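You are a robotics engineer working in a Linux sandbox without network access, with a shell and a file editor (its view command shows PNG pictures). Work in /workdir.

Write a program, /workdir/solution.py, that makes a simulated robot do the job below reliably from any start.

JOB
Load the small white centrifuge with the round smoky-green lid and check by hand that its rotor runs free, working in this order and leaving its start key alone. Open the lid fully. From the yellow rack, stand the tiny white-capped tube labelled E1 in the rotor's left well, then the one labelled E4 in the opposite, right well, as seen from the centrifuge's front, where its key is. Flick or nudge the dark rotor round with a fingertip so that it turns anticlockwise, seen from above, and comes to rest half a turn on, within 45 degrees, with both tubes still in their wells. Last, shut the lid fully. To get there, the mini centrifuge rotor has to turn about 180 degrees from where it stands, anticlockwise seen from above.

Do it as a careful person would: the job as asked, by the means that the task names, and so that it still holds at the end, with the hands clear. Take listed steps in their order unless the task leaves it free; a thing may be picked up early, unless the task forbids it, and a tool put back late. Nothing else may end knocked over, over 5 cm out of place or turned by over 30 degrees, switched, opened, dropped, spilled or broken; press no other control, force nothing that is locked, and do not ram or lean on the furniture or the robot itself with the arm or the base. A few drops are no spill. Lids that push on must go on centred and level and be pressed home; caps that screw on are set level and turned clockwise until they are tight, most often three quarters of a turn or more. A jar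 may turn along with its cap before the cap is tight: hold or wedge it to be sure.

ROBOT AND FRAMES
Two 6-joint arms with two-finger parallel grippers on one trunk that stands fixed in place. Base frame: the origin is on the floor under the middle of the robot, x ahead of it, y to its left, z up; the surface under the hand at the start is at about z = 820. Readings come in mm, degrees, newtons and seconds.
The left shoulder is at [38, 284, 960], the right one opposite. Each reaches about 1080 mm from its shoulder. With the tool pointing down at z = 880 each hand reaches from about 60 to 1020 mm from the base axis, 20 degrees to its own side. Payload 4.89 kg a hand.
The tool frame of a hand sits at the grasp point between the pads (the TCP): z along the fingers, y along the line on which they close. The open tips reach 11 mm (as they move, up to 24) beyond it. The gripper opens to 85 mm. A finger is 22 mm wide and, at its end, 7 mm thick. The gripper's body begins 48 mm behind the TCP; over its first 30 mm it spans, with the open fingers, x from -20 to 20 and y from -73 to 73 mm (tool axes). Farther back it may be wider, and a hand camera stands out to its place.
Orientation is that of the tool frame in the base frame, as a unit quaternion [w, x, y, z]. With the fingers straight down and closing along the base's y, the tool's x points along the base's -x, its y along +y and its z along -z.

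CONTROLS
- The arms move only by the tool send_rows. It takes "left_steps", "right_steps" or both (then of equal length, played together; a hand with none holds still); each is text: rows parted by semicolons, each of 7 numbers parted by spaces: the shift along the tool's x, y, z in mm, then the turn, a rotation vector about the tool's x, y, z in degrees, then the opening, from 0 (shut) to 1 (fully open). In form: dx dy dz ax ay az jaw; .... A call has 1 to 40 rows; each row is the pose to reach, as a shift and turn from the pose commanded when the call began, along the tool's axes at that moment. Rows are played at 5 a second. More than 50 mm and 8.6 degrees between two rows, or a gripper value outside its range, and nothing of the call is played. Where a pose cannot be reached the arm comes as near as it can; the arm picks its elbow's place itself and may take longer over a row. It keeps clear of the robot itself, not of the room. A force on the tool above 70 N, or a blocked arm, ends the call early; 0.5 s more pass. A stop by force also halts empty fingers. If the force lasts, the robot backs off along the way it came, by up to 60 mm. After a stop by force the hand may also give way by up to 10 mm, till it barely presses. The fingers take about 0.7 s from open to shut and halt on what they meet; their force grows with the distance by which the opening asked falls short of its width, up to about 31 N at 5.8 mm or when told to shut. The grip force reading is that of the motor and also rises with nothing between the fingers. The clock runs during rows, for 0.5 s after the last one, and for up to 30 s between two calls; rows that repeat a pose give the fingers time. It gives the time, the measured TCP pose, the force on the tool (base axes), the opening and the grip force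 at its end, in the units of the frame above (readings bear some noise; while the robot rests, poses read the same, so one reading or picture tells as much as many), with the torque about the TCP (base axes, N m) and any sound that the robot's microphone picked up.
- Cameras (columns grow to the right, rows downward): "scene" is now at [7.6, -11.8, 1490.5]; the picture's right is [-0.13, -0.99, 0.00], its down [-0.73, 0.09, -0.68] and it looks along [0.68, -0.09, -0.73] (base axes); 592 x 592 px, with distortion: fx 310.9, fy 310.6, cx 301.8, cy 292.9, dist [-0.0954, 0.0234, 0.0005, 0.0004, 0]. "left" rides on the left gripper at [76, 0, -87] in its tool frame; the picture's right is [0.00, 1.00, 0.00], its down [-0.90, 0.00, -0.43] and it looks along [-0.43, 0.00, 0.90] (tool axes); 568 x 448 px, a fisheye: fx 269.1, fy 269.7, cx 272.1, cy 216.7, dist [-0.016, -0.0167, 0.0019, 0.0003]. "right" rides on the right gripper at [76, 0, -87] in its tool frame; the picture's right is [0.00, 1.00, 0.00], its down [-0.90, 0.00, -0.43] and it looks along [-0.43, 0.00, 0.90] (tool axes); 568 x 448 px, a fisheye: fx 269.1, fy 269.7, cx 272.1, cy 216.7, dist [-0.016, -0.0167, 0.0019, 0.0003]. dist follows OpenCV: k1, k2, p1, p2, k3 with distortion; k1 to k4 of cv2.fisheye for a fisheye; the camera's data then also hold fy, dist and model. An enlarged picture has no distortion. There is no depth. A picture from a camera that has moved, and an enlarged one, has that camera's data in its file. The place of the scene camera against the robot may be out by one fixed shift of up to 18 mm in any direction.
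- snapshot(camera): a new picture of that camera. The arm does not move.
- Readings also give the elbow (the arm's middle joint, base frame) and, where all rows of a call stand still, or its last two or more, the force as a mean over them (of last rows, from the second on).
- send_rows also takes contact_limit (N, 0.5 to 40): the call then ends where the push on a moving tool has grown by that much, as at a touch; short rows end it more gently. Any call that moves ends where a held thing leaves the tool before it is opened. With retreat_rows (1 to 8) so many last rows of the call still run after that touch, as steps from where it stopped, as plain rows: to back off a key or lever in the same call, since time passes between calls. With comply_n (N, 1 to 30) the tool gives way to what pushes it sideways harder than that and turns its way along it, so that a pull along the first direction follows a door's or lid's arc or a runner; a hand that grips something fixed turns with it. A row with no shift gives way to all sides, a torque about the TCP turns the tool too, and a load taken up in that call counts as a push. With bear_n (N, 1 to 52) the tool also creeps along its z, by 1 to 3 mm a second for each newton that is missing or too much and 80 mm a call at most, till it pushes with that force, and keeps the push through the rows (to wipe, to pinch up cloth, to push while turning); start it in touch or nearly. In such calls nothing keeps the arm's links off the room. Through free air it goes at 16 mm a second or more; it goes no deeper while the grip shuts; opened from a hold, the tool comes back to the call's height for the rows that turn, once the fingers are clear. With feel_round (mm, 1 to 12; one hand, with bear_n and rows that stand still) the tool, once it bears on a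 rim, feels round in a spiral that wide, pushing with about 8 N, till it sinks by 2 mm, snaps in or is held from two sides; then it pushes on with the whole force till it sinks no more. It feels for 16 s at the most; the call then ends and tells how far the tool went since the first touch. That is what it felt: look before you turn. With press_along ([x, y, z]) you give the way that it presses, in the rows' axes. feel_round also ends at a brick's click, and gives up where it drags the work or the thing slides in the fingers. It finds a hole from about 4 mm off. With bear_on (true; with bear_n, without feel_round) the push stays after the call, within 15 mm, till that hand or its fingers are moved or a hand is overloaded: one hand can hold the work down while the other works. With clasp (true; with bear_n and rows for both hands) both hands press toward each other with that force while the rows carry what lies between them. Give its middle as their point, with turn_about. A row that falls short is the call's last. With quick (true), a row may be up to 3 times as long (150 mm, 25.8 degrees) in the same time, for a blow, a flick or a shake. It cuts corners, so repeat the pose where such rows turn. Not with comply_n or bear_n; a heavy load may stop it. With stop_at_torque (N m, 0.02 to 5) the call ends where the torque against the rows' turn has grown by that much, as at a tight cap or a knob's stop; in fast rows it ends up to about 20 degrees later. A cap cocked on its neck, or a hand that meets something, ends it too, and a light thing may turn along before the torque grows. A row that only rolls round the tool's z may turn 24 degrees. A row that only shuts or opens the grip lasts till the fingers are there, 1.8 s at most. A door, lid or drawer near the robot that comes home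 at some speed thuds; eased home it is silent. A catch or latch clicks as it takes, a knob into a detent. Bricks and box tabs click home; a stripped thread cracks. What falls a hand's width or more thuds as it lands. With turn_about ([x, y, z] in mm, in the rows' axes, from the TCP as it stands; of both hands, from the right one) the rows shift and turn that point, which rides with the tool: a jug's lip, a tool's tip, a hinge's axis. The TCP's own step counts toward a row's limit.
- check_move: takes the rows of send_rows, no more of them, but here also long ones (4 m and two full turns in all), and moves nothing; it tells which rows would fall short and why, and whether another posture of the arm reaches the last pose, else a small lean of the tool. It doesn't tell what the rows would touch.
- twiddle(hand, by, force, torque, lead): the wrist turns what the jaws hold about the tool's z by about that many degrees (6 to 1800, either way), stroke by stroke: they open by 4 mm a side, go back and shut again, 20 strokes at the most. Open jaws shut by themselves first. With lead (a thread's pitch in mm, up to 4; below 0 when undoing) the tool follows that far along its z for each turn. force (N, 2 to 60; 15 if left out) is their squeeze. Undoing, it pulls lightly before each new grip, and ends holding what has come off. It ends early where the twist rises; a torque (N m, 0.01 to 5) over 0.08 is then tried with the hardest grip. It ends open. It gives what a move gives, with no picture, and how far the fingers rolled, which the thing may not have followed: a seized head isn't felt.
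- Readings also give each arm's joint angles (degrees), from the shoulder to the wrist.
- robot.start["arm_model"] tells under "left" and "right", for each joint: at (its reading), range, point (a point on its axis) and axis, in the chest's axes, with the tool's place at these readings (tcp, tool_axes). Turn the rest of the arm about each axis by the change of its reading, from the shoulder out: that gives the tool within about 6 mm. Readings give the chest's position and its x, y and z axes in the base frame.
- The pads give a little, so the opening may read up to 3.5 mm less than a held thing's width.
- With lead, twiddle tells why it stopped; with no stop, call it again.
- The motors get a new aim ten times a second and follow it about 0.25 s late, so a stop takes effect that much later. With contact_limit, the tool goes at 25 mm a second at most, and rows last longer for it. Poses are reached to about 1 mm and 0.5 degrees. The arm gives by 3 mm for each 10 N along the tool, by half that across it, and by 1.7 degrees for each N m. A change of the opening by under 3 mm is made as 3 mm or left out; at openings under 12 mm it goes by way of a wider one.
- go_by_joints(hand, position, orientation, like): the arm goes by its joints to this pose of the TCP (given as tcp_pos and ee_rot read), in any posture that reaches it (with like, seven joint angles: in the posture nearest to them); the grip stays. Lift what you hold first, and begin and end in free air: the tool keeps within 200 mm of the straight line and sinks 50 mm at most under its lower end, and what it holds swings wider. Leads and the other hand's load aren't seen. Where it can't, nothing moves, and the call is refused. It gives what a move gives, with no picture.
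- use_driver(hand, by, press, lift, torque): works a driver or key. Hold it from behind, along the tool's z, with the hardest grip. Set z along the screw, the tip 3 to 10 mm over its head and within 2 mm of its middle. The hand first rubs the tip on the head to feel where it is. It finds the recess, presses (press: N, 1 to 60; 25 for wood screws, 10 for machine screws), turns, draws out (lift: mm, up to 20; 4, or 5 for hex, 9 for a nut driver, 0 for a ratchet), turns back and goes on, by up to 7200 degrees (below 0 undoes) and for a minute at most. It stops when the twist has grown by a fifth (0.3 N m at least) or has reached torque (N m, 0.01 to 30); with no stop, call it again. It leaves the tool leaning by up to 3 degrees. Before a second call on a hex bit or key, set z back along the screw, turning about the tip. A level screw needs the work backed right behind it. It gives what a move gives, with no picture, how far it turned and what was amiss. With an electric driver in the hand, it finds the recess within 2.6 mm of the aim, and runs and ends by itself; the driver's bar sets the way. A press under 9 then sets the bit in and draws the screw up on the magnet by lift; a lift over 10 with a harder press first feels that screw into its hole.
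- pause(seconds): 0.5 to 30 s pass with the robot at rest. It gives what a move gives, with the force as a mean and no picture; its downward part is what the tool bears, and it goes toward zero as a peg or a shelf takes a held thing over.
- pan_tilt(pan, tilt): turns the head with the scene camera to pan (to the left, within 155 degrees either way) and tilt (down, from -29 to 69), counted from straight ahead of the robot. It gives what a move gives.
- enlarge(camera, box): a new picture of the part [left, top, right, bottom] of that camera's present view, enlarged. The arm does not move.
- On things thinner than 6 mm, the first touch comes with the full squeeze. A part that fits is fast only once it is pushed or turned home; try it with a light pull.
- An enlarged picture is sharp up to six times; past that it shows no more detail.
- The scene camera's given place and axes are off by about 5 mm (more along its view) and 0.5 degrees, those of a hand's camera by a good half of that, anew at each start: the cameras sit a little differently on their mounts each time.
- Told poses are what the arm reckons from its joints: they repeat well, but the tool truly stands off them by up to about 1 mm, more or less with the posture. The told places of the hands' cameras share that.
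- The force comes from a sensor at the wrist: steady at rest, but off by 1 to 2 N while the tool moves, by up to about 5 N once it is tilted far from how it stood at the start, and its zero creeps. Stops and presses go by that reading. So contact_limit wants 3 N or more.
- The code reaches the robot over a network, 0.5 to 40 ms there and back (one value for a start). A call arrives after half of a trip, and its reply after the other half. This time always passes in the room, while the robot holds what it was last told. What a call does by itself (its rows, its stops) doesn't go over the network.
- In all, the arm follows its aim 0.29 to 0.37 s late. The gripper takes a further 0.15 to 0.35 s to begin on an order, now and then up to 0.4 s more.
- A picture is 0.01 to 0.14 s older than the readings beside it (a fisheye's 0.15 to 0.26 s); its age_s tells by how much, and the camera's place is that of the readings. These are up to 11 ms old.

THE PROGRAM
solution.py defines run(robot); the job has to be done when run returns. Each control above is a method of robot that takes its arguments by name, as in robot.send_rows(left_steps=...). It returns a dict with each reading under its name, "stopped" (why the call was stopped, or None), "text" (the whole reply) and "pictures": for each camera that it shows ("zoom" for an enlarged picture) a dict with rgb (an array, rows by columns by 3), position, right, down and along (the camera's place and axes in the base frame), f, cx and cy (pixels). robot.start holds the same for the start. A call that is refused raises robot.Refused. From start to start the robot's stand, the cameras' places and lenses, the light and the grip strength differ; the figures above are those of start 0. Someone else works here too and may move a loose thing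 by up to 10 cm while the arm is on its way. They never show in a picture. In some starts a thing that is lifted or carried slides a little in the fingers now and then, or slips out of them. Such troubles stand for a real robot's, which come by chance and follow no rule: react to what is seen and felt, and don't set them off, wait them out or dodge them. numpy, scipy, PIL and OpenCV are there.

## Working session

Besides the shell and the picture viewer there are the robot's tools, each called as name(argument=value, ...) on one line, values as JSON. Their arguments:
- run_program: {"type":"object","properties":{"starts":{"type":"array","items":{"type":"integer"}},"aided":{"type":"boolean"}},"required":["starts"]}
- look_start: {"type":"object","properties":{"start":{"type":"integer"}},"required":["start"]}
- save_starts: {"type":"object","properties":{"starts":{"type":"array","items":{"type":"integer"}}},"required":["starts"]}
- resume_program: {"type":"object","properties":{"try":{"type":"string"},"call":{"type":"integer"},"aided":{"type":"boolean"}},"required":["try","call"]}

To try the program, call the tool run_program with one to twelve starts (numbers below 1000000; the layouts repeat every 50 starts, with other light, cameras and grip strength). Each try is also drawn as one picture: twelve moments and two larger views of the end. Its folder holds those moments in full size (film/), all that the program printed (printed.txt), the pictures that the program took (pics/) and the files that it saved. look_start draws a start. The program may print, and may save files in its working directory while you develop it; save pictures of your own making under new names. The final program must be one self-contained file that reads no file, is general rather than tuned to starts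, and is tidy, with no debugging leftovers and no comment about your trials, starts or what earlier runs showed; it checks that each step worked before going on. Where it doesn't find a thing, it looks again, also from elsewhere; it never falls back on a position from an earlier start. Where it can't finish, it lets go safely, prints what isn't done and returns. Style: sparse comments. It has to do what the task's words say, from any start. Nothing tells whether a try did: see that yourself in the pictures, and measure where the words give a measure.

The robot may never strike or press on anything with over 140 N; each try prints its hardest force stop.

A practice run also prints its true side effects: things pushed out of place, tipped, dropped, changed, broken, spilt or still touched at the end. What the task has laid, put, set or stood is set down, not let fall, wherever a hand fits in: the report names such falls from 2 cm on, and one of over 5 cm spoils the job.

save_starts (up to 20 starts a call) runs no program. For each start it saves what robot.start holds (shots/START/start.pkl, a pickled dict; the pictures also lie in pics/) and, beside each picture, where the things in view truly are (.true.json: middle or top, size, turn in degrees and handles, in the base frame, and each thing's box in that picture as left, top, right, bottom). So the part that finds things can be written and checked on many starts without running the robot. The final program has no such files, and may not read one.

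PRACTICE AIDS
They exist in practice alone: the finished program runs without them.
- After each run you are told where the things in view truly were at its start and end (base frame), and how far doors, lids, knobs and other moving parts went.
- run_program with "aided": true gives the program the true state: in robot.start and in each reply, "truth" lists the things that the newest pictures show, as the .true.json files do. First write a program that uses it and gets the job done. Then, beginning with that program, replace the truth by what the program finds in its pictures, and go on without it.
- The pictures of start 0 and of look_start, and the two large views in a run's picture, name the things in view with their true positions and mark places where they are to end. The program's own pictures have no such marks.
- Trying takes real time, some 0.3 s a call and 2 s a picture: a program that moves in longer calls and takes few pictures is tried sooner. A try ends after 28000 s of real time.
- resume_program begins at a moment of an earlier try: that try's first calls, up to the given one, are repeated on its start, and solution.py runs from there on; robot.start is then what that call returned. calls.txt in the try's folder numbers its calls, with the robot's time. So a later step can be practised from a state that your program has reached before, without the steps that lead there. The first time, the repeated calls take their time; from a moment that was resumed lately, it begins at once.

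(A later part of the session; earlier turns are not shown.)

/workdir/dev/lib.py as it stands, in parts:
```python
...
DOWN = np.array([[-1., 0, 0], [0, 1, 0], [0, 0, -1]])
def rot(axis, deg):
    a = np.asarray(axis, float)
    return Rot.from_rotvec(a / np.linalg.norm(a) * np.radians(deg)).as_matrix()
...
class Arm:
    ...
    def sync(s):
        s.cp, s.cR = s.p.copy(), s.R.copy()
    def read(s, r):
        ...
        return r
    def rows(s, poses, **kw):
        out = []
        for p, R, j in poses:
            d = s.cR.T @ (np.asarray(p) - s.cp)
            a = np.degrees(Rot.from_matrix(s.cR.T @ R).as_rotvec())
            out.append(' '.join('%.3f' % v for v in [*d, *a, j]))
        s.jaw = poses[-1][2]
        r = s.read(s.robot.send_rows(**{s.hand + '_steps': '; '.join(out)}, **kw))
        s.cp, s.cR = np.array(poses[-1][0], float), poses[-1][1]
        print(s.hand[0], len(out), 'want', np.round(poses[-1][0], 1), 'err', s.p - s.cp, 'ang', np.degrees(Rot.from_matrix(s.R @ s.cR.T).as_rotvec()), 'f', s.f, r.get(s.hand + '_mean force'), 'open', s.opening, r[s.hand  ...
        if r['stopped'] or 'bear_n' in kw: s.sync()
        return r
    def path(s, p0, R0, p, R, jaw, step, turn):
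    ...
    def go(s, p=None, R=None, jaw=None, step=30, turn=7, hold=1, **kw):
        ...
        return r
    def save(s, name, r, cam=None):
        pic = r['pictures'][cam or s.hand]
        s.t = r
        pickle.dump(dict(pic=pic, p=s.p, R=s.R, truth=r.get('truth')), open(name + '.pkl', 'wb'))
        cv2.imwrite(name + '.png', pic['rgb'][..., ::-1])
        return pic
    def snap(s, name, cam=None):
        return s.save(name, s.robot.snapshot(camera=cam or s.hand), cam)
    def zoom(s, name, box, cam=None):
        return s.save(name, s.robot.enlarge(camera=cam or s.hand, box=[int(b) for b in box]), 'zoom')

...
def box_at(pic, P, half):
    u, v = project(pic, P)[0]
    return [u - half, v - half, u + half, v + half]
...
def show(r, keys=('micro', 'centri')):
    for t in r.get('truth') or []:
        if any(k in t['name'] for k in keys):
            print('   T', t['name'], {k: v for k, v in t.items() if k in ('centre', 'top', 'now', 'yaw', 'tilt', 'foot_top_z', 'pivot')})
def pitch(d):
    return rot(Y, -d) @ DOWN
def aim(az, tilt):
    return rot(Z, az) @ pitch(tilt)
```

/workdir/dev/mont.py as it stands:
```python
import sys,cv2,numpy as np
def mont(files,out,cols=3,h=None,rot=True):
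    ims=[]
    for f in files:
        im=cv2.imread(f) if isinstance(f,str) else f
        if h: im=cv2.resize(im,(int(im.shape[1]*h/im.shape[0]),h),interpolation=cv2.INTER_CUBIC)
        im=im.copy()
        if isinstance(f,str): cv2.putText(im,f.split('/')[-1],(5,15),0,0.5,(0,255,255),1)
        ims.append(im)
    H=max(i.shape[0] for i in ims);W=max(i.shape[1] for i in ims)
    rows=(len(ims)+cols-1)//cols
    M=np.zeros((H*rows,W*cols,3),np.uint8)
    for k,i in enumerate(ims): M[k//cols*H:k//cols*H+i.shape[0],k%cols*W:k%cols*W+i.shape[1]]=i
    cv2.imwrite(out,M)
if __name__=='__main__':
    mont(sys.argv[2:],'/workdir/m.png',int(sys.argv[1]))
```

View /workdir/m.png

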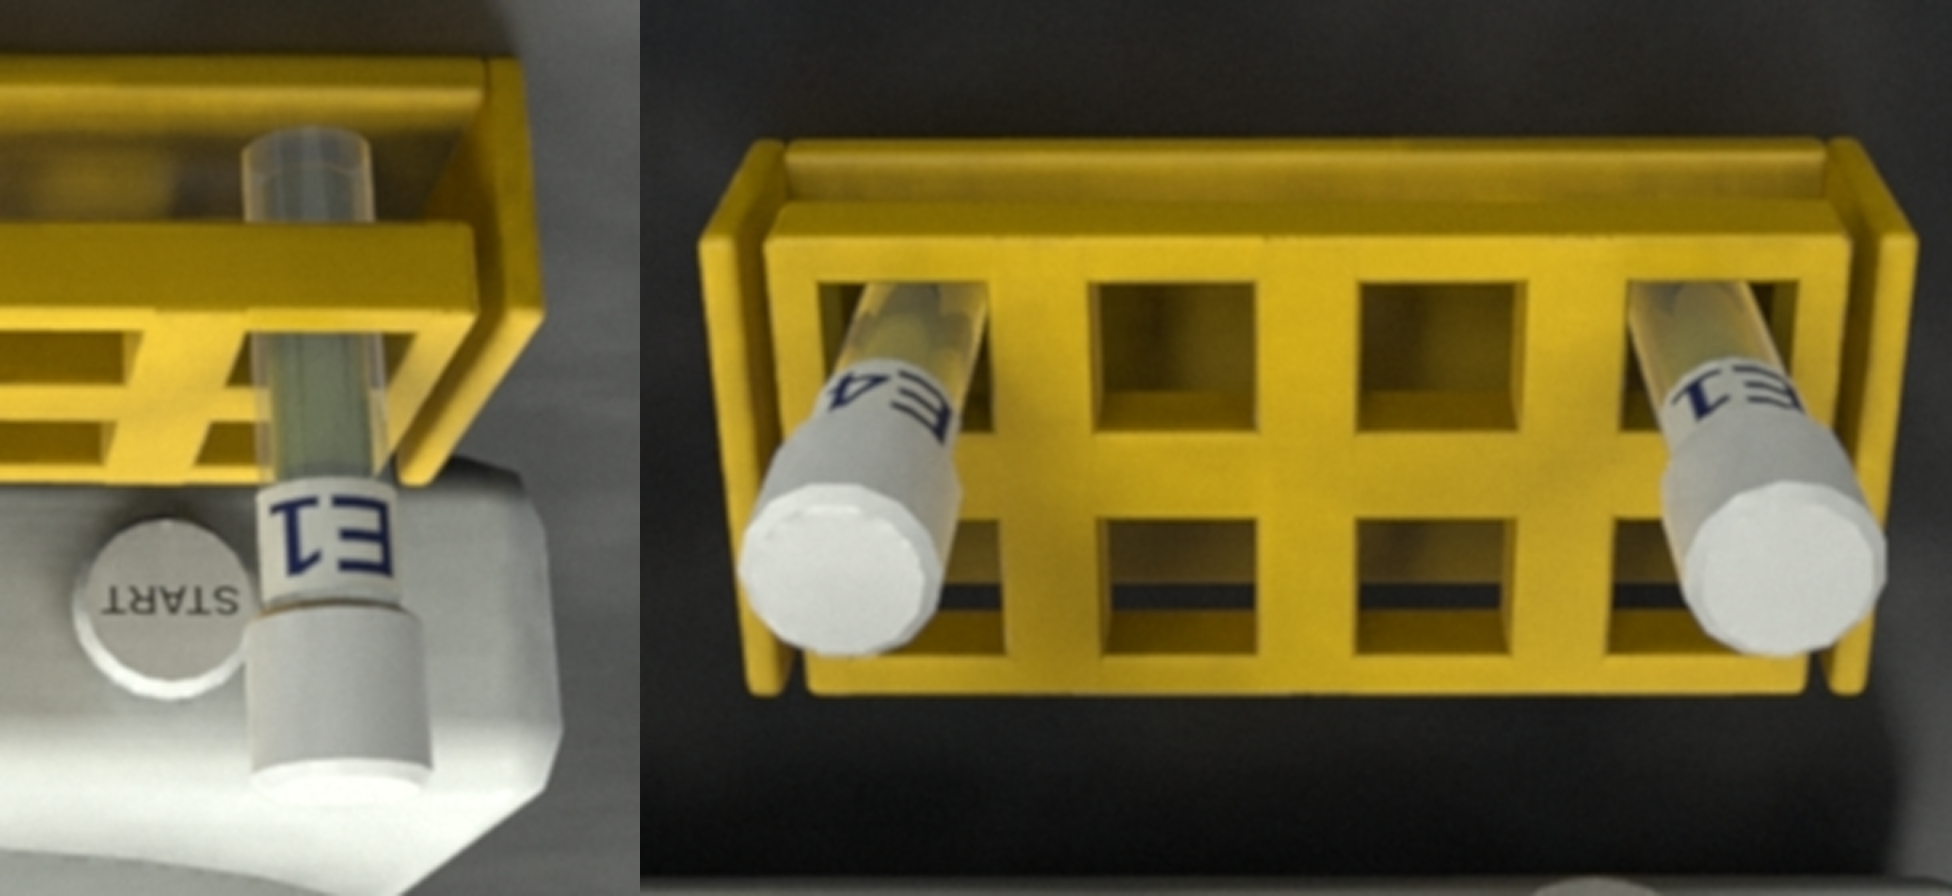

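```bash
cd /workdir/dev; python3 - <<'EOF'
s=open('lib.py').read()
s=s.replace("""        if r['stopped'] or 'bear_n' in kw: s.sync()
""","""        if r['stopped'] or 'bear_n' in kw or (free and np.linalg.norm(s.p - s.cp) > 2.5): s.sync()
""").replace("def rows(s, poses, **kw):","def rows(s, poses, free=False, **kw):")
s=s.replace("""    def save(s,""","""    def settle(s, p, R=None, tol=0.3, **kw):
        s.go(p, R, **kw)
        for _ in range(3):
            e = np.asarray(p) - s.p
            if np.abs(e).max() <= tol: break
            s.go(s.cp + e * 0.8, hold=1)
    def save(s,""")
open('lib.py','w').write(s)
EOF
cat > e5.py <<'EOF'
def run(robot):
    r = robot.pause(seconds=0.5)
    a = Arm(robot, 'left', r)
    C = np.array([767., 50.7, 0])
    for k, (t, w) in enumerate((([610, 91], C + 34 * Y), ([610, 29], C - 34 * Y))):
        t = np.array([*t, 0.])
        a.go(t + 1000 * Z, DOWN, jaw=0.4)
        a.go(t + 915 * Z)
        pic = a.snap('a%d' % k); a.zoom('a%dz' % k, box_at(pic, t + 860 * Z, 50))
        a.settle(t + 879 * Z)
        a.go(jaw=0, hold=4)
        a.zoom('b%dz' % k, box_at(a.snap('b%d' % k), t + 855 * Z, 55)); show(a.t, ['micro'])
        a.go(t + 910 * Z, step=10)
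        a.go(t + 1005 * Z)
        a.go(w + 1005 * Z)
        a.settle(w + (879 + 68 + 5) * Z)
        pic = a.snap('c%d' % k); show(a.t, ['micro', 'rotor', 'well'])
        a.zoom('c%dz' % k, box_at(pic, w + 905 * Z, 55))
        r = a.go(a.cp - 27 * Z, step=2, contact_limit=3)
        a.zoom('d%dz' % k, box_at(pic, w + 905 * Z, 55)); show(a.t, ['micro', 'rotor', 'well'])
        if a.p[2] > 935:
            print('MISSED'); return
        a.go(jaw=0.25, hold=3)
        a.go(w + 1005 * Z)
        a.snap('e%d' % k); show(a.t, ['micro', 'rotor', 'well'])
EOF
cat lib.py e5.py > ../solution.py
```

```text
(no output)
```

resume_program(try="runs/007_start0", call=57, aided=true)

```text
start 0: the program ran to its end; ended at 132 s after 45 calls; force stops 0; side effects: none; picture: runs/008_start0/film.png
truly, at the start (base frame, mm): mini centrifuge lid middle [761.0, 50.0, 935.0], turned to -0.0 degrees (shut 0.0, open 100.0); micro tube middle [610.0, 91.0, 849.0], turned -84.0 degrees; micro tube middle [610.0, 29.0, 849.0], turned -104.0 degrees; sample tube middle [616.0, 242.0, 879.0], turned -100.0 degrees; sample tube middle [616.0, 271.0, 879.0], turned -92.0 degrees; sample tube middle [616.0, 300.0, 879.0], turned -75.0 degrees; sample tube middle [616.0, 329.0, 879.0], turned -74.0 degrees; sample tube middle [645.0, 329.0, 879.0], turned -102.0 degrees; sample tube middle [616.0, 358.0, 879.0], turned -115.0 degrees; sample tube middle [645.0, 358.0, 879.0], turned -101.0 degrees; block heater power switch middle [694.0, 236.0, 866.0], turned to -7.0 degrees (shut -7.0, open 7.0); tube rack middle [630.0, 300.0, 847.0], turned -90.0 degrees; block heater setpoint dial middle [691.0, 292.0, 862.0], turned to 0.0 degrees (shut 0.0, open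 270.0); micro tube rack middle [620.0, 60.0, 831.0], turned -90.0 degrees; lab bottle middle [950.0, 191.0, 1206.0], turned -71.0 degrees; lab bottle middle [949.0, 290.0, 1206.0], turned -89.0 degrees
truly, at the end (base frame, mm): mini centrifuge lid middle [862.0, 50.0, 1012.0], turned to 99.9 degrees (shut 0.0, open 100.0); micro tube middle [768.0, 84.0, 897.0], turned -83.0 degrees; mini centrifuge left well top [767.0, 85.0, 872.0], turned -90.0 degrees; micro tube middle [767.0, 17.0, 897.0], turned -104.0 degrees; mini centrifuge right well top [767.0, 17.0, 872.0], turned -90.0 degrees; mini centrifuge rotor middle [767.0, 51.0, 876.0], turned to 0.3 degrees (shut 0.0, open 360.0); mini centrifuge middle [759.0, 51.0, 874.0], turned -91.0 degrees; wash bottle cap middle [920.0, -80.0, 998.0], turned -90.0 degrees; mini centrifuge start key middle [665.0, 87.0, 847.0], slid to -0.0 (shut 0.0, open 2.0); test weight middle [730.0, -100.0, 843.0], turned 180.0 degrees; lab spoon middle [595.0, -282.0, 822.0], turned -90.0 degrees; conical flask middle [840.0, -140.0, 890.0], turned -90.0 degrees; beaker middle [700.0, -300.0, 857.0], turned -90.0 degrees; wash bottle middle [940.0, -80.0, 901.0], turned -90.0 degrees; micro tube rack middle [620.0, 60.0, 831.0], turned -90.0 degrees; reagent bottle middle [940.0, -12.0, 1190.0], turned -71.0 degrees
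truly, parts that move: mini centrifuge lid turns from 0 (shut) to 100 (open) degrees: -0 at the start, -0 to 100 on the way, 99.9 at the end; block heater power switch turns from -7 (shut) to 7 (open) degrees: -7 at the start, -7 to -7 on the way, -7 at the end; block heater setpoint dial turns from 0 (shut) to 270 (open) degrees: 0 at the start, 0 to 0 on the way, 0 at the end; mini centrifuge rotor turns from 0 (shut) to 360 (open) degrees: 0.4 at the start, 0.3 to 0.4 on the way, 0.3 at the end; mini centrifuge start key slides from 0 (shut) to 2 (open) mm: -0 at the start, -0 to -0 on the way, -0 at the end; lab timer add key slides from 0 (shut) to 2 (open) mm: -0 at the start, -0 to -0 on the way, -0 at the end; lab timer start key slides from 0 (shut) to 2 (open) mm: -0 at the start, -0 to -0 on the way, -0 at the end; lab timer clear key slides from 0 (shut) to 2 (open) mm: -0 at the start, -0 to -0 on the way, -0 at the end
.1 -0.1 -0.5] ang [-0.23  0.11 -0.11] f [-0.2 -0.2  0.1] None open 12.9 30.4 stop None t 123.1 []
l 3 want [767.   16.7 952. ] err [-0.2 -0.1  0. ] ang [-0.23  0.11 -0.11] f [-0.3  0.2  0.7] None open 12.9 30.6 stop None t 124.3 []
   T micro tube {'centre': [768.0, 84.0, 897.0], 'yaw': -83.0, 'tilt': 0, 'foot_top_z': [872.0, 923.0]}
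   T mini centrifuge left well {'top': [767.0, 85.0, 872.0], 'yaw': -90.0}
   T micro tube {'centre': [766.0, 17.0, 923.0], 'yaw': -104.0, 'tilt': 0, 'foot_top_z': [897.0, 949.0]}
   T mini centrifuge right well {'top': [767.0, 17.0, 872.0], 'yaw': -90.0}
   T mini centrifuge rotor {'centre': [767.0, 51.0, 876.0], 'pivot': [767.0, 51.0, 870.0], 'now': 0.3}
   T micro tube rack {'centre': [620.0, 60.0, 831.0], 'yaw': -90.0, 'tilt': 0, 'foot_top_z': [820.0, 842.0]}
l 15 want [767.   16.7 925. ] err [ 0.1 -0.   1.7] ang [-0.23  0.11 -0.11] f [-0.3  0.5  1.2] None open 12.9 30.6 stop stopped in row 15 (left hand): the force on the tool changed by as much as was asked; the commanded pose now lies on the row's line, as far along as the tool got t 128.3 []
   T micro tube {'centre': [768.0, 84.0, 897.0], 'yaw': -83.0, 'tilt': 0, 'foot_top_z': [872.0, 923.0]}
   T mini centrifuge left well {'top': [767.0, 85.0, 872.0], 'yaw': -90.0}
   T micro tube {'centre': [767.0, 17.0, 898.0], 'yaw': -104.0, 'tilt': 0, 'foot_top_z': [872.0, 923.0]}
   T mini centrifuge right well {'top': [767.0, 17.0, 872.0], 'yaw': -90.0}
   T mini centrifuge rotor {'centre': [767.0, 51.0, 876.0], 'pivot': [767.0, 51.0, 870.0], 'now': 0.4}
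   T micro tube rack {'centre': [620.0, 60.0, 831.0], 'yaw': -90.0, 'tilt': 0, 'foot_top_z': [820.0, 842.0]}
l 4 want [767.1  16.7 926.7] err [0. 0. 0.] ang [0. 0. 0.] f [-0.3  0.2  0.6] [-0.21, 0.24, 0.77] open 21.2 0.1 stop None t 130.2 []
l 4 want [ 767.    16.7 1005. ] err [ 0.  -0.5  0. ] ang [0. 0. 0.] f [-0.2  0.1  0.2] None open 21.2 0.1 stop None t 131.6 []
   T micro tube {'centre': [768.0, 84.0, 897.0], 'yaw': -83.0, 'tilt': 0, 'foot_top_z': [872.0, 923.0]}
   T mini centrifuge left well {'top': [767.0, 85.0, 872.0], 'yaw': -90.0}
   T micro tube {'centre': [767.0, 17.0, 897.0], 'yaw': -104.0, 'tilt': 0, 'foot_top_z': [872.0, 923.0]}
   T mini centrifuge right well {'top': [767.0, 17.0, 872.0], 'yaw': -90.0}
   T mini centrifuge rotor {'centre': [767.0, 51.0, 876.0], 'pivot': [767.0, 51.0, 870.0], 'now': 0.3}
   T micro tube rack {'centre': [620.0, 60.0, 831.0], 'yaw': -90.0, 'tilt': 0, 'foot_top_z': [820.0, 842.0]}
```

```bash
cd /workdir/runs/008_start0; grep -v "^   T" printed.txt | cut -c1-200; python3 ../../dev/mont.py 3 a0z.png b0z.png c0.png c0z.png d0z.png e0.png c1z.png d1z.png e1.png; tail -3 calls.txt
```

```text
l 5 want [ 610.   91. 1000.] err [ 0.1  0.9 -0.1] ang [-0.34 -0.23 -0.11] f [0.2 0.  0.2] None open 34.0 0.0 stop None t 85.9 []
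l 4 want [610.  91. 915.] err [ 0.5  0.6 -0.5] ang [-0.23  0.11 -0.11] f [-0.3  0.1  0.5] None open 34.0 0.1 stop None t 87.4 []
l 3 want [610.  91. 879.] err [-0.1  0.6 -0.2] ang [-0.23  0.11 -0.11] f [-0.1  0.1  0.4] None open 34.0 0.1 stop None t 88.7 []
l 2 want [610.1  90.5 879.2] err [ 0.72  0.88 -0.56] ang [-0.23  0.11 -0.11] f [-0.5  0.4  0.3] None open 34.0 0.0 stop None t 89.8 []
l 2 want [609.4  90.2 879.5] err [ 0.16  0.2  -0.58] ang [-0.23  0.11 -0.11] f [ 0.   0.1 -0.1] None open 34.0 0.1 stop None t 90.8 []
l 2 want [609.8  90.7 879.6] err [-0.06  1.02 -0.66] ang [-0.23  0.11 -0.11] f [-0.1  0.3  0.1] None open 34.0 0.0 stop None t 91.9 []
l 5 want [609.8  90.7 879.6] err [-0.06  0.92 -0.66] ang [-0.23  0.11 -0.11] f [-0.1  0.2  0. ] [-0.03, 0.15, 0.2] open 12.9 30.7 stop None t 93.9 []
l 5 want [610.  91. 910.] err [ 0.1  0.3 -0.1] ang [-0.23  0.11 -0.11] f [0.1 0.3 0.1] None open 12.9 30.7 stop None t 95.7 []
l 5 want [ 610.   91. 1005.] err [ 0.3  0.6 -0.3] ang [-0.23  0.11 -0.11] f [0.  0.1 0. ] None open 12.9 30.6 stop None t 97.3 []
l 7 want [ 767.    84.7 1005. ] err [ 0.7  0.3 -1.2] ang [-0.23  0.11 -0.11] f [-0.4  0.4 -0.2] None open 12.9 30.8 stop None t 99.3 []
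l 3 want [767.   84.7 952. ] err [ 0.4  0.4 -0.5] ang [-0.23  0.   -0.11] f [0.3 0.2 0.4] None open 12.9 31.2 stop None t 100.6 []
l 2 want [766.7  84.4 952.4] err [ 0.72  0.62 -0.9 ] ang [-0.23  0.11 -0.11] f [0.1 0.2 0.6] None open 12.9 30.9 stop None t 101.6 []
l 2 want [766.4  84.1 952.8] err [ 0.04  0.26 -0.1 ] ang [-0.23  0.11 -0.11] f [-0.3  0.2  0.2] None open 12.9 31.0 stop None t 102.7 []
l 2 want [766.8  84.4 952.2] err [ 0.66 -0.08 -0.44] ang [-0.23  0.11 -0.11] f [0.  0.  0.3] None open 12.9 31.0 stop None t 103.7 []
l 15 want [766.8  84.4 925.2] err [ 0.56 -0.08  1.56] ang [-0.23  0.11 -0.11] f [-0.2  0.2  0.9] None open 12.9 30.8 stop stopped in row 15 (left hand): the force on the tool changed by as much as was
l 4 want [767.4  84.3 926.8] err [0. 0. 0.] ang [0. 0. 0.] f [-0.3  0.5  0.5] [-0.28, 0.37, 0.54] open 21.2 0.0 stop None t 109.1 []
l 4 want [ 767.    84.7 1005. ] err [ 0.3 -0.2  0.4] ang [0. 0. 0.] f [ 0.3 -0.1 -0.2] None open 21.2 0.0 stop None t 110.5 []
l 7 want [ 610.   29. 1000.] err [-0.3 -0.4  0. ] ang [-0.23  0.   -0.11] f [-0.1 -0.1  0.1] None open 34.5 0.2 stop None t 112.6 []
l 4 want [610.  29. 915.] err [ 0.1 -0.1 -0.1] ang [-0.23  0.11 -0.11] f [-0.3  0.   0.7] None open 34.5 0.0 stop None t 114.0 []
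l 3 want [610.  29. 879.] err [ 0.2 -0.2 -0.3] ang [-0.23  0.11 -0.11] f [-0.3 -0.2  0.7] None open 34.5 0.0 stop None t 115.4 []
l 5 want [610.  29. 879.] err [ 0.2 -0.2 -0.3] ang [-0.23  0.11 -0.11] f [ 0.  -0.3  0.6] [-0.15, -0.2, 0.54] open 12.9 31.2 stop None t 117.6 []
l 5 want [610.  29. 910.] err [-0.1 -0.4  0.3] ang [-0.23  0.11 -0.11] f [ 0.2  0.  -0.1] None open 12.9 30.5 stop None t 119.4 []
l 5 want [ 610.   29. 1005.] err [-0.3 -0.4 -0.1] ang [-0.23  0.11 -0.11] f [0.1 0.5 0.2] None open 12.9 30.4 stop None t 121.0 []
l 7 want [ 767.    16.7 1005. ] err [-0.1 -0.1 -0.5] ang [-0.23  0.11 -0.11] f [-0.2 -0.2  0.1] None open 12.9 30.4 stop None t 123.1 []
l 3 want [767.   16.7 952. ] err [-0.2 -0.1  0. ] ang [-0.23  0.11 -0.11] f [-0.3  0.2  0.7] None open 12.9 30.6 stop None t 124.3 []
l 15 want [767.   16.7 925. ] err [ 0.1 -0.   1.7] ang [-0.23  0.11 -0.11] f [-0.3  0.5  1.2] None open 12.9 30.6 stop stopped in row 15 (left hand): the force on the tool changed by as much as was as
l 4 want [767.1  16.7 926.7] err [0. 0. 0.] ang [0. 0. 0.] f [-0.3  0.2  0.6] [-0.21, 0.24, 0.77] open 21.2 0.1 stop None t 130.2 []
l 4 want [ 767.    16.7 1005. ] err [ 0.  -0.5  0. ] ang [0. 0. 0.] f [-0.2  0.1  0.2] None open 21.2 0.1 stop None t 131.6 []
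100 130.2 s send_rows
101 131.6 s send_rows
102 131.6 s snapshot
```

View /workdir/m.png

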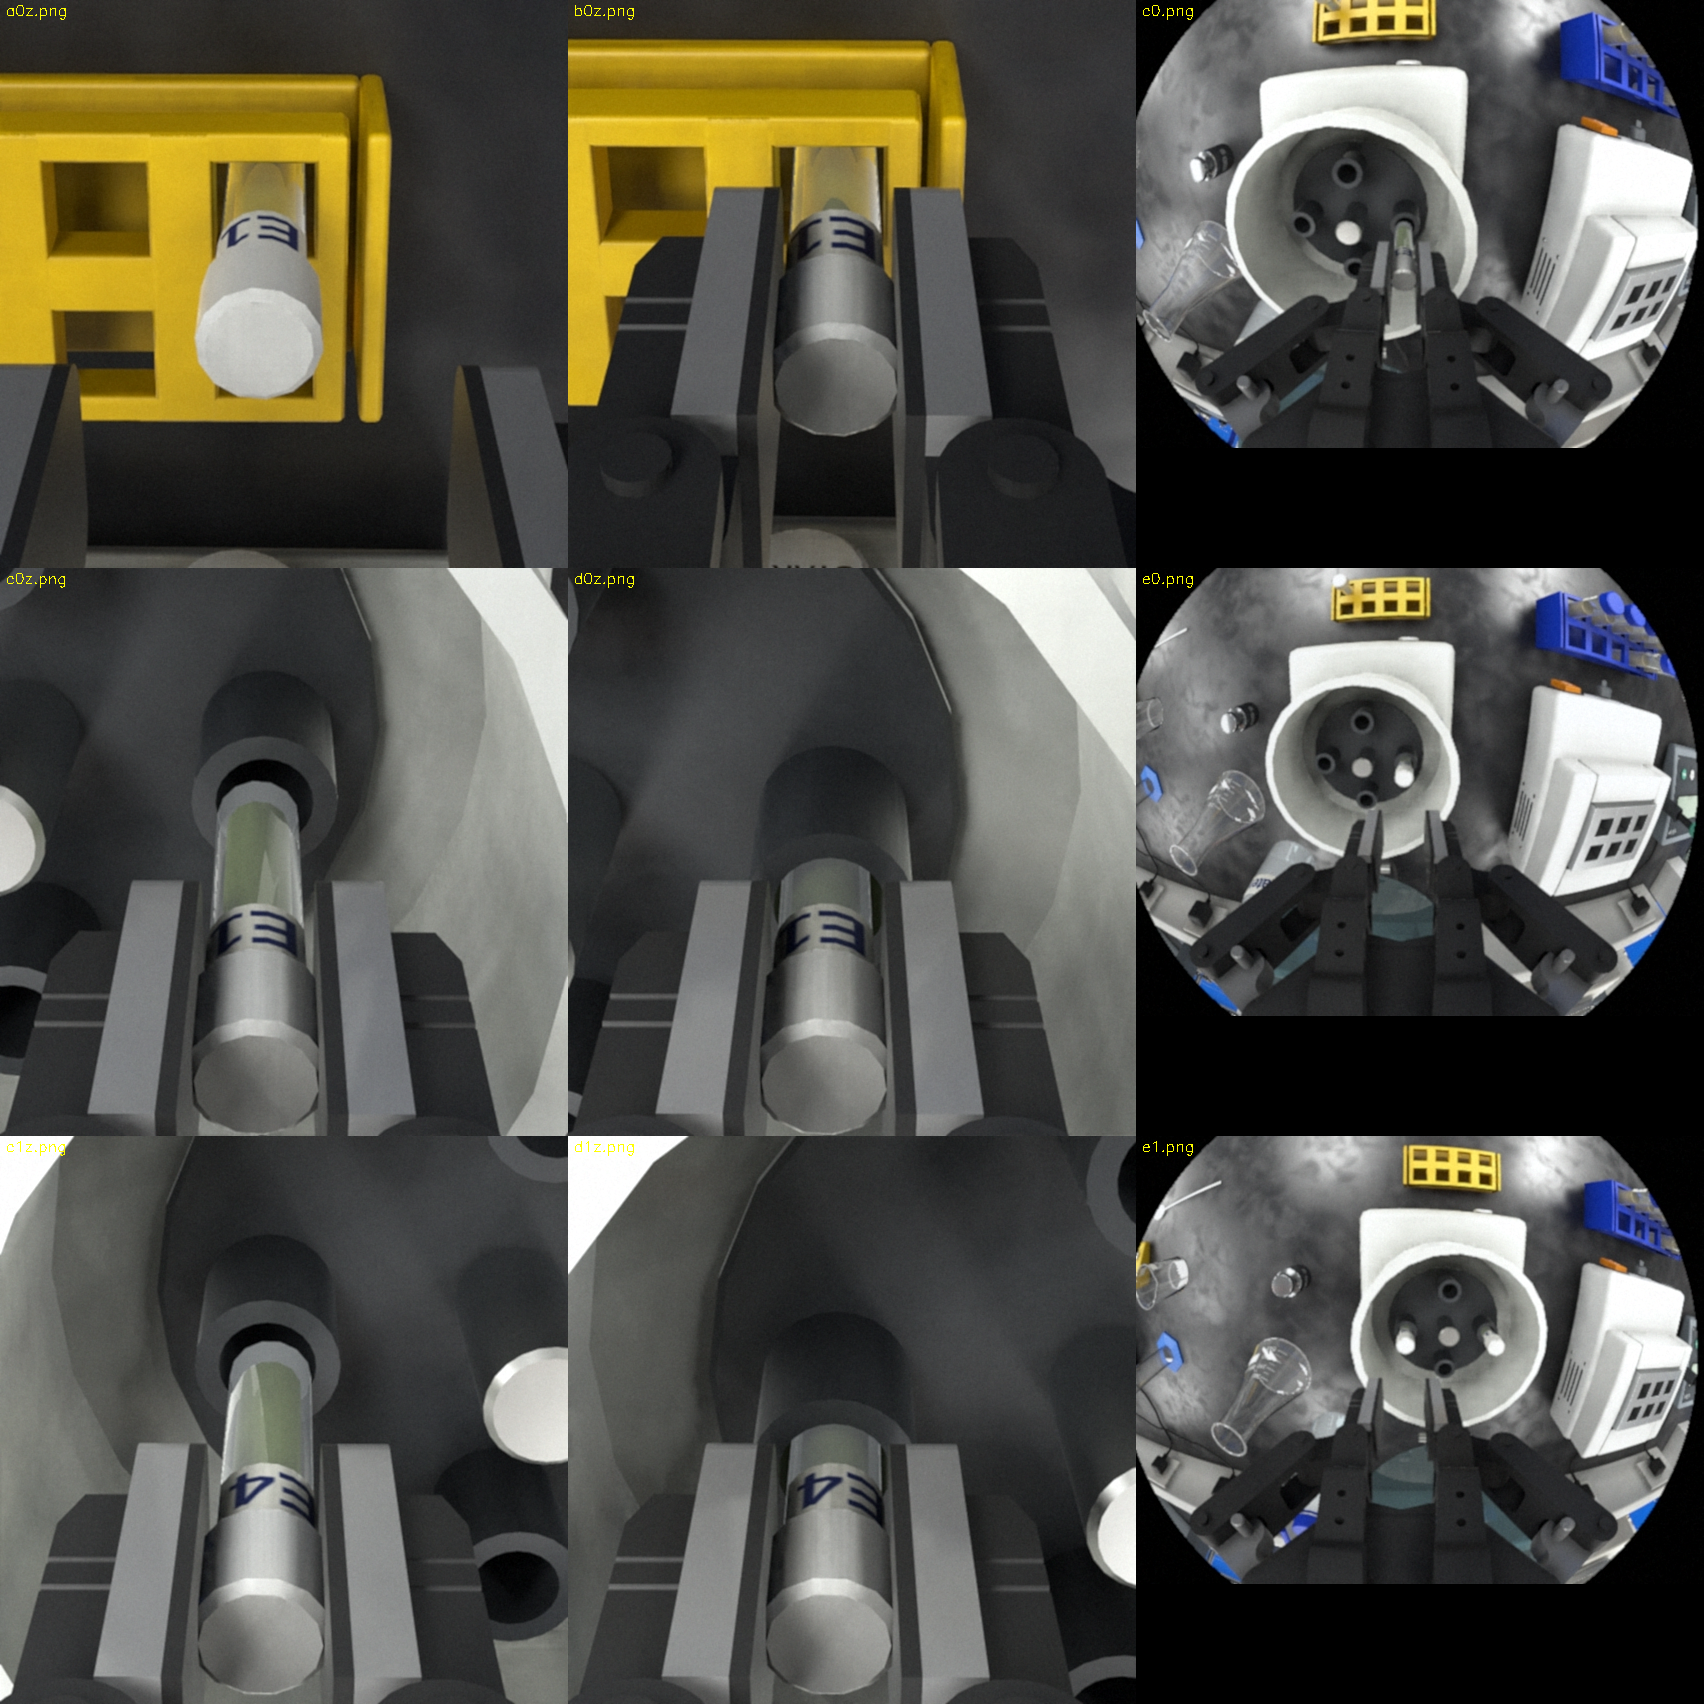

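```bash
cd /workdir/dev; cat > e6.py <<'EOF'
def run(robot):
    r = robot.pause(seconds=0.5)
    a = Arm(robot, 'left', r)
    C = np.array([767., 50.7, 0])
    def fin(phi, z, rad=31):
        return C + rot(Z, phi) @ X * rad + (z + 24) * Z, aim(phi - 180, 0), 0
    a.go(*fin(180, 950, 34))
    a.go(*fin(180, 897, 34))
    a.go(*fin(180, 885, 34), step=1.5, contact_limit=3)
    print('sleeve top', a.p[2] - 24)
    top = a.p[2] - 24
    a.go(*fin(180, 905, 34))
    for w in (180, 90):
        a.go(*fin(w - 34, 960))
        a.go(*fin(w - 34, 900))
        a.go(*fin(w - 34, top - 4), step=3, contact_limit=3)
        a.snap('n%da' % w); show(a.t, ['micro tube', 'rotor'])
        a.rows([fin(p, top - 4) for p in np.linspace(w - 34, w - 26 + 45, 12)[1:]])
        a.snap('n%db' % w); show(a.t, ['micro tube', 'rotor'])
        a.rows([fin(p, top - 4) for p in np.linspace(w - 26 + 45, w - 26 + 90, 16)[1:]])
        a.snap('n%dc' % w); show(a.t, ['micro tube', 'rotor'])
        a.go(*fin(w - 30 + 90, top - 4))
        a.go(*fin(w - 30 + 90, 960))
    a.go(C + 1000 * Z, DOWN)
    a.snap('n'); show(a.t)
    H = np.array([845., 50.5, 932])
    def hook(t, beta=50, rin=0):
        Q = rot(Y, t)
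        u = Q @ (rot(Z, -beta) @ -X)
        e = H + Q @ np.array([-82., 0, 3]) + 71 * u
        return e
    Q = rot(Y, 100); u = Q @ (rot(Z, -50) @ -X); n = Q @ Z
    z = (-u + n) / 2 ** .5; x = -(u + n) / 2 ** .5
    R = np.c_[x, np.cross(z, x), z]
    print(R, hook(100), u)
    def at(t, lift=0): 
        return hook(t) - x * (11 + 4 + lift) + z * (14 - 24)
    a.go(at(100) - 70 * z, R)
    a.go(at(100), R, step=5, contact_limit=4)
    a.snap('k0'); a.snap('k0s', 'scene'); show(a.t, ['lid'])
    t0 = 100
    for t1 in (90, 75, 60, 52):
        ts = list(np.linspace(t0, t1, int(np.ceil(abs(t1 - t0) / 3)) + 1)[1:]) + [t1] * 2
        r = a.rows([(at(t), R, 0) for t in ts], contact_limit=8); t0 = t1
        a.snap('k%d' % t1); show(a.t, ['lid'])
        if r['stopped']: break
    a.go(a.cp + [0, 30, 20])
    a.go([680, 50, 1060], pitch(30), jaw=1)
    a.snap('k'); show(a.t, ['lid'])
EOF
cat lib.py e6.py > ../solution.py
```

```text
(no output)
```

resume_program(try="runs/008_start0", call=101, aided=true)

```text
start 0: the program crashed; ended at 157 s after 20 calls; force stops 0; side effects: minifuge lid is still touched; picture: runs/009_start0/film.png
truly, at the start (base frame, mm): mini centrifuge lid middle [761.0, 50.0, 935.0], turned to -0.0 degrees (shut 0.0, open 100.0); micro tube middle [610.0, 91.0, 849.0], turned -84.0 degrees; micro tube middle [610.0, 29.0, 849.0], turned -104.0 degrees; sample tube middle [616.0, 242.0, 879.0], turned -100.0 degrees; sample tube middle [616.0, 271.0, 879.0], turned -92.0 degrees; sample tube middle [616.0, 300.0, 879.0], turned -75.0 degrees; sample tube middle [616.0, 329.0, 879.0], turned -74.0 degrees; sample tube middle [645.0, 329.0, 879.0], turned -102.0 degrees; sample tube middle [616.0, 358.0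, 879.0], turned -115.0 degrees; sample tube middle [645.0, 358.0, 879.0], turned -101.0 degrees; block heater power switch middle [694.0, 236.0, 866.0], turned to -7.0 degrees (shut -7.0, open 7.0); tube rack middle [630.0, 300.0, 847.0], turned -90.0 degrees; block heater setpoint dial middle [691.0, 292.0, 862.0], turned to 0.0 degrees (shut 0.0, open 270.0); micro tube rack middle [620.0, 60.0, 831.0], turned -90.0 degrees; lab bottle middle [950.0, 191.0, 1206.0], turned -71.0 degrees; lab bottle middle [949.0, 290.0, 1206.0], turned -89.0 degrees
truly, at the end (base frame, mm): mini centrifuge lid middle [862.0, 50.0, 1012.0], turned to 100.0 degrees (shut 0.0, open 100.0); micro tube middle [734.0, 50.0, 897.0], turned 9.0 degrees; mini centrifuge left well top [733.0, 50.0, 872.0], turned 1.0 degrees; micro tube middle [801.0, 51.0, 897.0], turned -12.0 degrees; mini centrifuge right well top [801.0, 51.0, 872.0], turned 1.0 degrees; mini centrifuge rotor middle [767.0, 51.0, 876.0], turned to 92.0 degrees (shut 0.0, open 360.0); mini centrifuge middle [759.0, 51.0, 874.0], turned -91.0 degrees; micro tube rack middle [620.0, 60.0, 831.0], turned -90.0 degrees; test weight middle [730.0, -100.0, 843.0], turned 180.0 degrees; block heater power switch middle [694.0, 236.0, 866.0], turned to -7.0 degrees (shut -7.0, open 7.0); lab spoon middle [595.0, -282.0, 822.0], turned -90.0 degrees; mini centrifuge cord middle [963.0, 74.0, 838.0]; conical flask middle [840.0, -140.0, 890.0], turned -90.0 degrees; wash bottle middle [940.0, -80.0, 901.0], turned -90.0 degrees; wash bottle cap middle [920.0, -80.0, 998.0], turned -90.0 degrees; beaker middle [700.0, -300.0, 857.0], turned -90.0 degrees
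truly, parts that move: mini centrifuge lid turns from 0 (shut) to 100 (open) degrees: -0 at the start, -0 to 100 on the way, 100 at the end; block heater power switch turns from -7 (shut) to 7 (open) degrees: -7 at the start, -7 to -7 on the way, -7 at the end; block heater setpoint dial turns from 0 (shut) to 270 (open) degrees: 0 at the start, 0 to 0 on the way, 0 at the end; mini centrifuge rotor turns from 0 (shut) to 360 (open) degrees: 0.4 at the start, 0.3 to 92.4 on the way, 92 at the end; mini centrifuge start key slides from 0 (shut) to 2 (open) mm: -0 at the start, -0 to -0 on the way, -0 at the end
[872.0, 923.0]}
   T micro tube {'centre': [801.0, 51.0, 897.0], 'yaw': -12.0, 'tilt': 0, 'foot_top_z': [872.0, 923.0]}
   T mini centrifuge rotor {'centre': [767.0, 51.0, 876.0], 'pivot': [767.0, 51.0, 870.0], 'now': 92.4}
   T micro tube rack {'centre': [620.0, 60.0, 831.0], 'yaw': -90.0, 'tilt': 0, 'foot_top_z': [820.0, 842.0]}
l 2 want [751.5  23.9 914. ] err [-0.1   0.75 -0.2 ] ang [0.26 0.02 0.  ] f [ 0.1 -0.4  0. ] None open 0.0 22.5 stop None t 150.0 []
l 4 want [751.5  23.9 984. ] err [-0.4  -0.25 -0.1 ] ang [0.26 0.02 0.  ] f [-0.2  0.2 -0.2] None open 0.0 22.9 stop None t 151.4 []
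l 27 want [784.3  76.4 984. ] err [-14.03 -21.6    0.1 ] ang [  0.33   0.17 -78.37] f [-0.1 -0.1  0. ] None open 0.0 22.5 stop None t 155.1 []
l 3 want [784.3  76.4 924. ] err [-14.73 -22.3    5.  ] ang [  0.79  -0.7  -78.6 ] f [-2.8  0.8 10.6] None open 0.0 20.9 stop None t 156.3 []
l 5 want [784.3  76.4 914. ] err [-14.83 -22.3   15.1 ] ang [  0.79  -0.7  -78.6 ] f [-1.7  0.8  1.3] None open 0.0 22.8 stop stopped in row 2 (left hand): the force on the tool changed by as much as was asked; the commanded pose now lies on the row's line, as far along as the tool got t 157.3 []
   T micro tube {'centre': [734.0, 50.0, 897.0], 'yaw': 9.0, 'tilt': 0, 'foot_top_z': [872.0, 923.0]}
   T micro tube {'centre': [801.0, 51.0, 897.0], 'yaw': -12.0, 'tilt': 0, 'foot_top_z': [872.0, 923.0]}
   T mini centrifuge rotor {'centre': [767.0, 51.0, 876.0], 'pivot': [767.0, 51.0, 870.0], 'now': 92.0}
   T micro tube rack {'centre': [620.0, 60.0, 831.0], 'yaw': -90.0, 'tilt': 0, 'foot_top_z': [820.0, 842.0]}
Traceback (most recent call last):
  File "solution.py", line 120, in run
    a.rows([fin(p, top - 4) for p in np.linspace(w - 34, w - 26 + 45, 12)[1:]])
    ~~~~~~^^^^^^^^^^^^^^^^^^^^^^^^^^^^^^^^^^^^^^^^^^^^^^^^^^^^^^^^^^^^^^^^^^^^^
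  File "solution.py", line 35, in rows
    r = s.read(s.robot.send_rows(**{s.hand + '_steps': '; '.join(out)}, **kw))
               ~~~~~~~~~~~~~~~~~^^^^^^^^^^^^^^^^^^^^^^^^^^^^^^^^^^^^^^^^^^^^^
Refused: row 1 steps farther than a row can; nothing moved
```

```bash
cd /workdir/runs/009_start0; grep -v "rack" printed.txt | cut -c1-200 | head -40; python3 ../../dev/mont.py 2 n180a.png n180b.png n180c.png n90a.png; tail -22 calls.txt
```

```text
l 3 want [733.   50.7 974. ] err [ 0.1 -0.1  0.5] ang [-0.23  0.11 -0.11] f [0.2 0.  0.5] None open 0.0 23.2 stop None t 133.9 []
l 3 want [733.   50.7 921. ] err [ 0.   0.2 -0.1] ang [-0.23  0.11 -0.11] f [-0.3  0.4  0.3] None open 0.0 22.9 stop None t 135.1 []
l 9 want [733.   50.7 909. ] err [ 0.  -0.1  9. ] ang [-0.23  0.11 -0.11] f [-0.5  0.3  1.2] None open 0.0 20.8 stop stopped in row 4 (left hand): the force on the tool changed by as much as was asked
sleeve top 894.0
l 2 want [733.   50.7 929. ] err [-0.1  0.2 -0.2] ang [ 0.34  0.   -0.11] f [-0.4  0.1  0. ] None open 0.0 23.0 stop None t 137.6 []
l 6 want [741.3  68.  984. ] err [ 0.    0.37 -0.2 ] ang [ 0.19 -0.18  0.28] f [-0.4  0.  -0.4] None open 0.0 22.5 stop None t 139.4 []
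l 3 want [741.3  68.  924. ] err [ 0.4   0.27 -0.3 ] ang [ 0.19 -0.18  0.39] f [-0.3  0.3  0.2] None open 0.0 22.6 stop None t 140.6 []
l 5 want [741.3  68.  914. ] err [0.2  0.37 0.  ] ang [ 0.19 -0.18  0.39] f [-0.2  0.6  0.6] None open 0.0 22.6 stop None t 142.3 []
   T micro tube {'centre': [768.0, 84.0, 897.0], 'yaw': -83.0, 'tilt': 0, 'foot_top_z': [872.0, 923.0]}
   T micro tube {'centre': [767.0, 17.0, 897.0], 'yaw': -104.0, 'tilt': 0, 'foot_top_z': [872.0, 923.0]}
   T mini centrifuge rotor {'centre': [767.0, 51.0, 876.0], 'pivot': [767.0, 51.0, 870.0], 'now': 0.4}
l 11 want [737.7  40.6 914. ] err [ 0.31  0.09 -0.7 ] ang [ 0.58 -0.02  0.  ] f [-0.1  0.7  0.1] None open 0.0 22.6 stop None t 145.2 []
   T micro tube {'centre': [744.0, 74.0, 897.0], 'yaw': -37.0, 'tilt': 0, 'foot_top_z': [872.0, 923.0]}
   T micro tube {'centre': [791.0, 27.0, 897.0], 'yaw': -58.0, 'tilt': 0, 'foot_top_z': [872.0, 923.0]}
   T mini centrifuge rotor {'centre': [767.0, 51.0, 876.0], 'pivot': [767.0, 51.0, 870.0], 'now': 46.0}
l 15 want [753.4  22.8 914. ] err [-0.11  0.16 -0.4 ] ang [0.26 0.02 0.01] f [-0.4  0.2 -0.2] None open 0.0 22.8 stop None t 148.9 []
   T micro tube {'centre': [734.0, 50.0, 897.0], 'yaw': 9.0, 'tilt': 0, 'foot_top_z': [872.0, 923.0]}
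   T micro tube {'centre': [801.0, 51.0, 897.0], 'yaw': -12.0, 'tilt': 0, 'foot_top_z': [872.0, 923.0]}
   T mini centrifuge rotor {'centre': [767.0, 51.0, 876.0], 'pivot': [767.0, 51.0, 870.0], 'now': 92.4}
l 2 want [751.5  23.9 914. ] err [-0.1   0.75 -0.2 ] ang [0.26 0.02 0.  ] f [ 0.1 -0.4  0. ] None open 0.0 22.5 stop None t 150.0 []
l 4 want [751.5  23.9 984. ] err [-0.4  -0.25 -0.1 ] ang [0.26 0.02 0.  ] f [-0.2  0.2 -0.2] None open 0.0 22.9 stop None t 151.4 []
l 27 want [784.3  76.4 984. ] err [-14.03 -21.6    0.1 ] ang [  0.33   0.17 -78.37] f [-0.1 -0.1  0. ] None open 0.0 22.5 stop None t 155.1 []
l 3 want [784.3  76.4 924. ] err [-14.73 -22.3    5.  ] ang [  0.79  -0.7  -78.6 ] f [-2.8  0.8 10.6] None open 0.0 20.9 stop None t 156.3 []
l 5 want [784.3  76.4 914. ] err [-14.83 -22.3   15.1 ] ang [  0.79  -0.7  -78.6 ] f [-1.7  0.8  1.3] None open 0.0 22.8 stop stopped in row 2 (left hand): the force on the tool changed by as much as 
   T micro tube {'centre': [734.0, 50.0, 897.0], 'yaw': 9.0, 'tilt': 0, 'foot_top_z': [872.0, 923.0]}
   T micro tube {'centre': [801.0, 51.0, 897.0], 'yaw': -12.0, 'tilt': 0, 'foot_top_z': [872.0, 923.0]}
   T mini centrifuge rotor {'centre': [767.0, 51.0, 876.0], 'pivot': [767.0, 51.0, 870.0], 'now': 92.0}
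Traceback (most recent call last):
  File "solution.py", line 120, in run
    a.rows([fin(p, top - 4) for p in np.linspace(w - 34, w - 26 + 45, 12)[1:]])
    ~~~~~~^^^^^^^^^^^^^^^^^^^^^^^^^^^^^^^^^^^^^^^^^^^^^^^^^^^^^^^^^^^^^^^^^^^^^
  File "solution.py", line 35, in rows
    r = s.read(s.robot.send_rows(**{s.hand + '_steps': '; '.join(out)}, **kw))
               ~~~~~~~~~~~~~~~~~^^^^^^^^^^^^^^^^^^^^^^^^^^^^^^^^^^^^^^^^^^^^^
99 128.3 s enlarge
100 130.2 s send_rows
101 131.6 s send_rows
102 132.6 s pause
103 133.9 s send_rows
104 135.1 s send_rows
105 136.5 s send_rows
106 137.6 s send_rows
107 139.4 s send_rows
108 140.6 s send_rows
109 142.3 s send_rows
110 142.3 s snapshot
111 145.2 s send_rows
112 145.2 s snapshot
113 148.9 s send_rows
114 148.9 s snapshot
115 150.0 s send_rows
116 151.4 s send_rows
117 155.1 s send_rows
118 156.3 s send_rows
119 157.3 s send_rows
120 157.3 s snapshot
```

View /workdir/m.png

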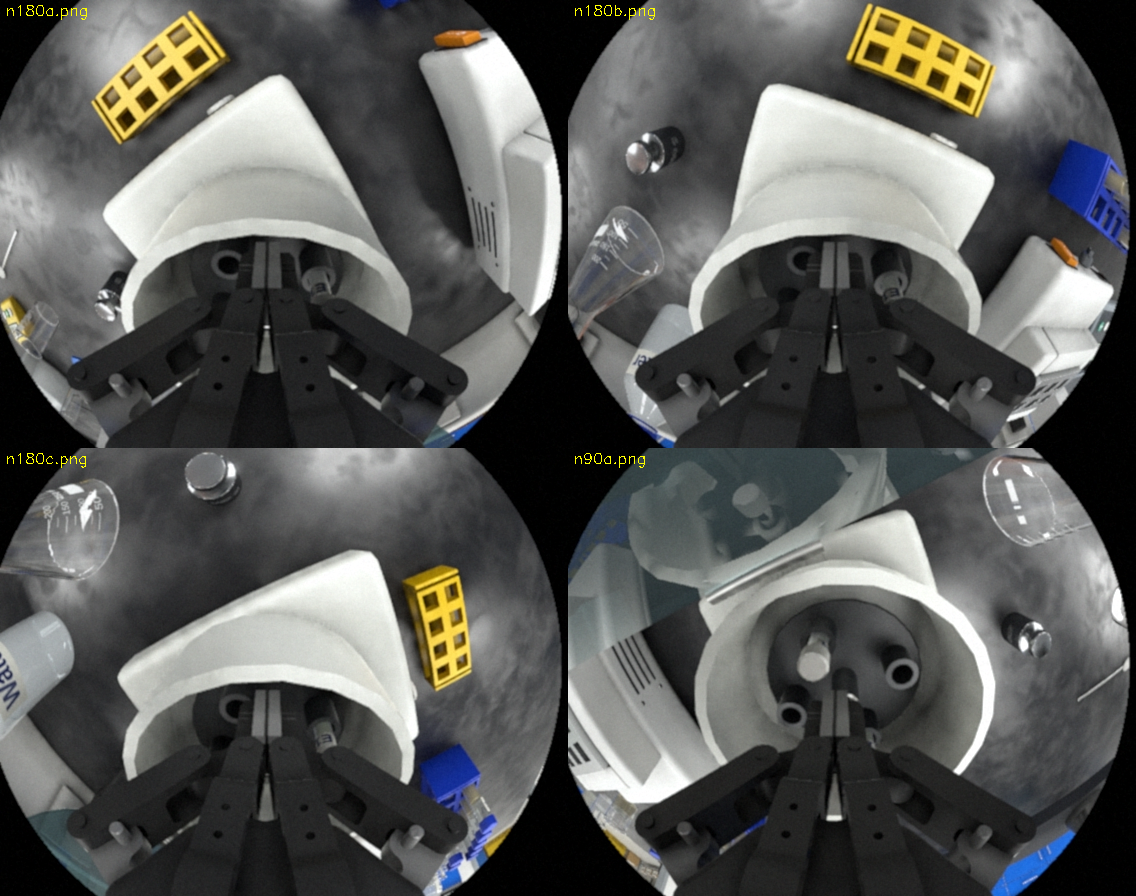

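```bash
cd /workdir/dev; python3 - <<'EOF'
s=open('e6.py').read()
i=s.index("    a.go(*fin(180, 950, 34))"); j=s.index("    for w in (180, 90):")
s=s[:i]+"    top = 894\n    a.go(C + 990 * Z, DOWN)\n"+s[j:].replace("(180, 90)","(92,)").replace("w - 26 + 90","w - 26 + 86").replace("w - 30 + 90","w - 30 + 86")
open('e6.py','w').write(s)
EOF
cat lib.py e6.py > ../solution.py
```

```text
(no output)
```

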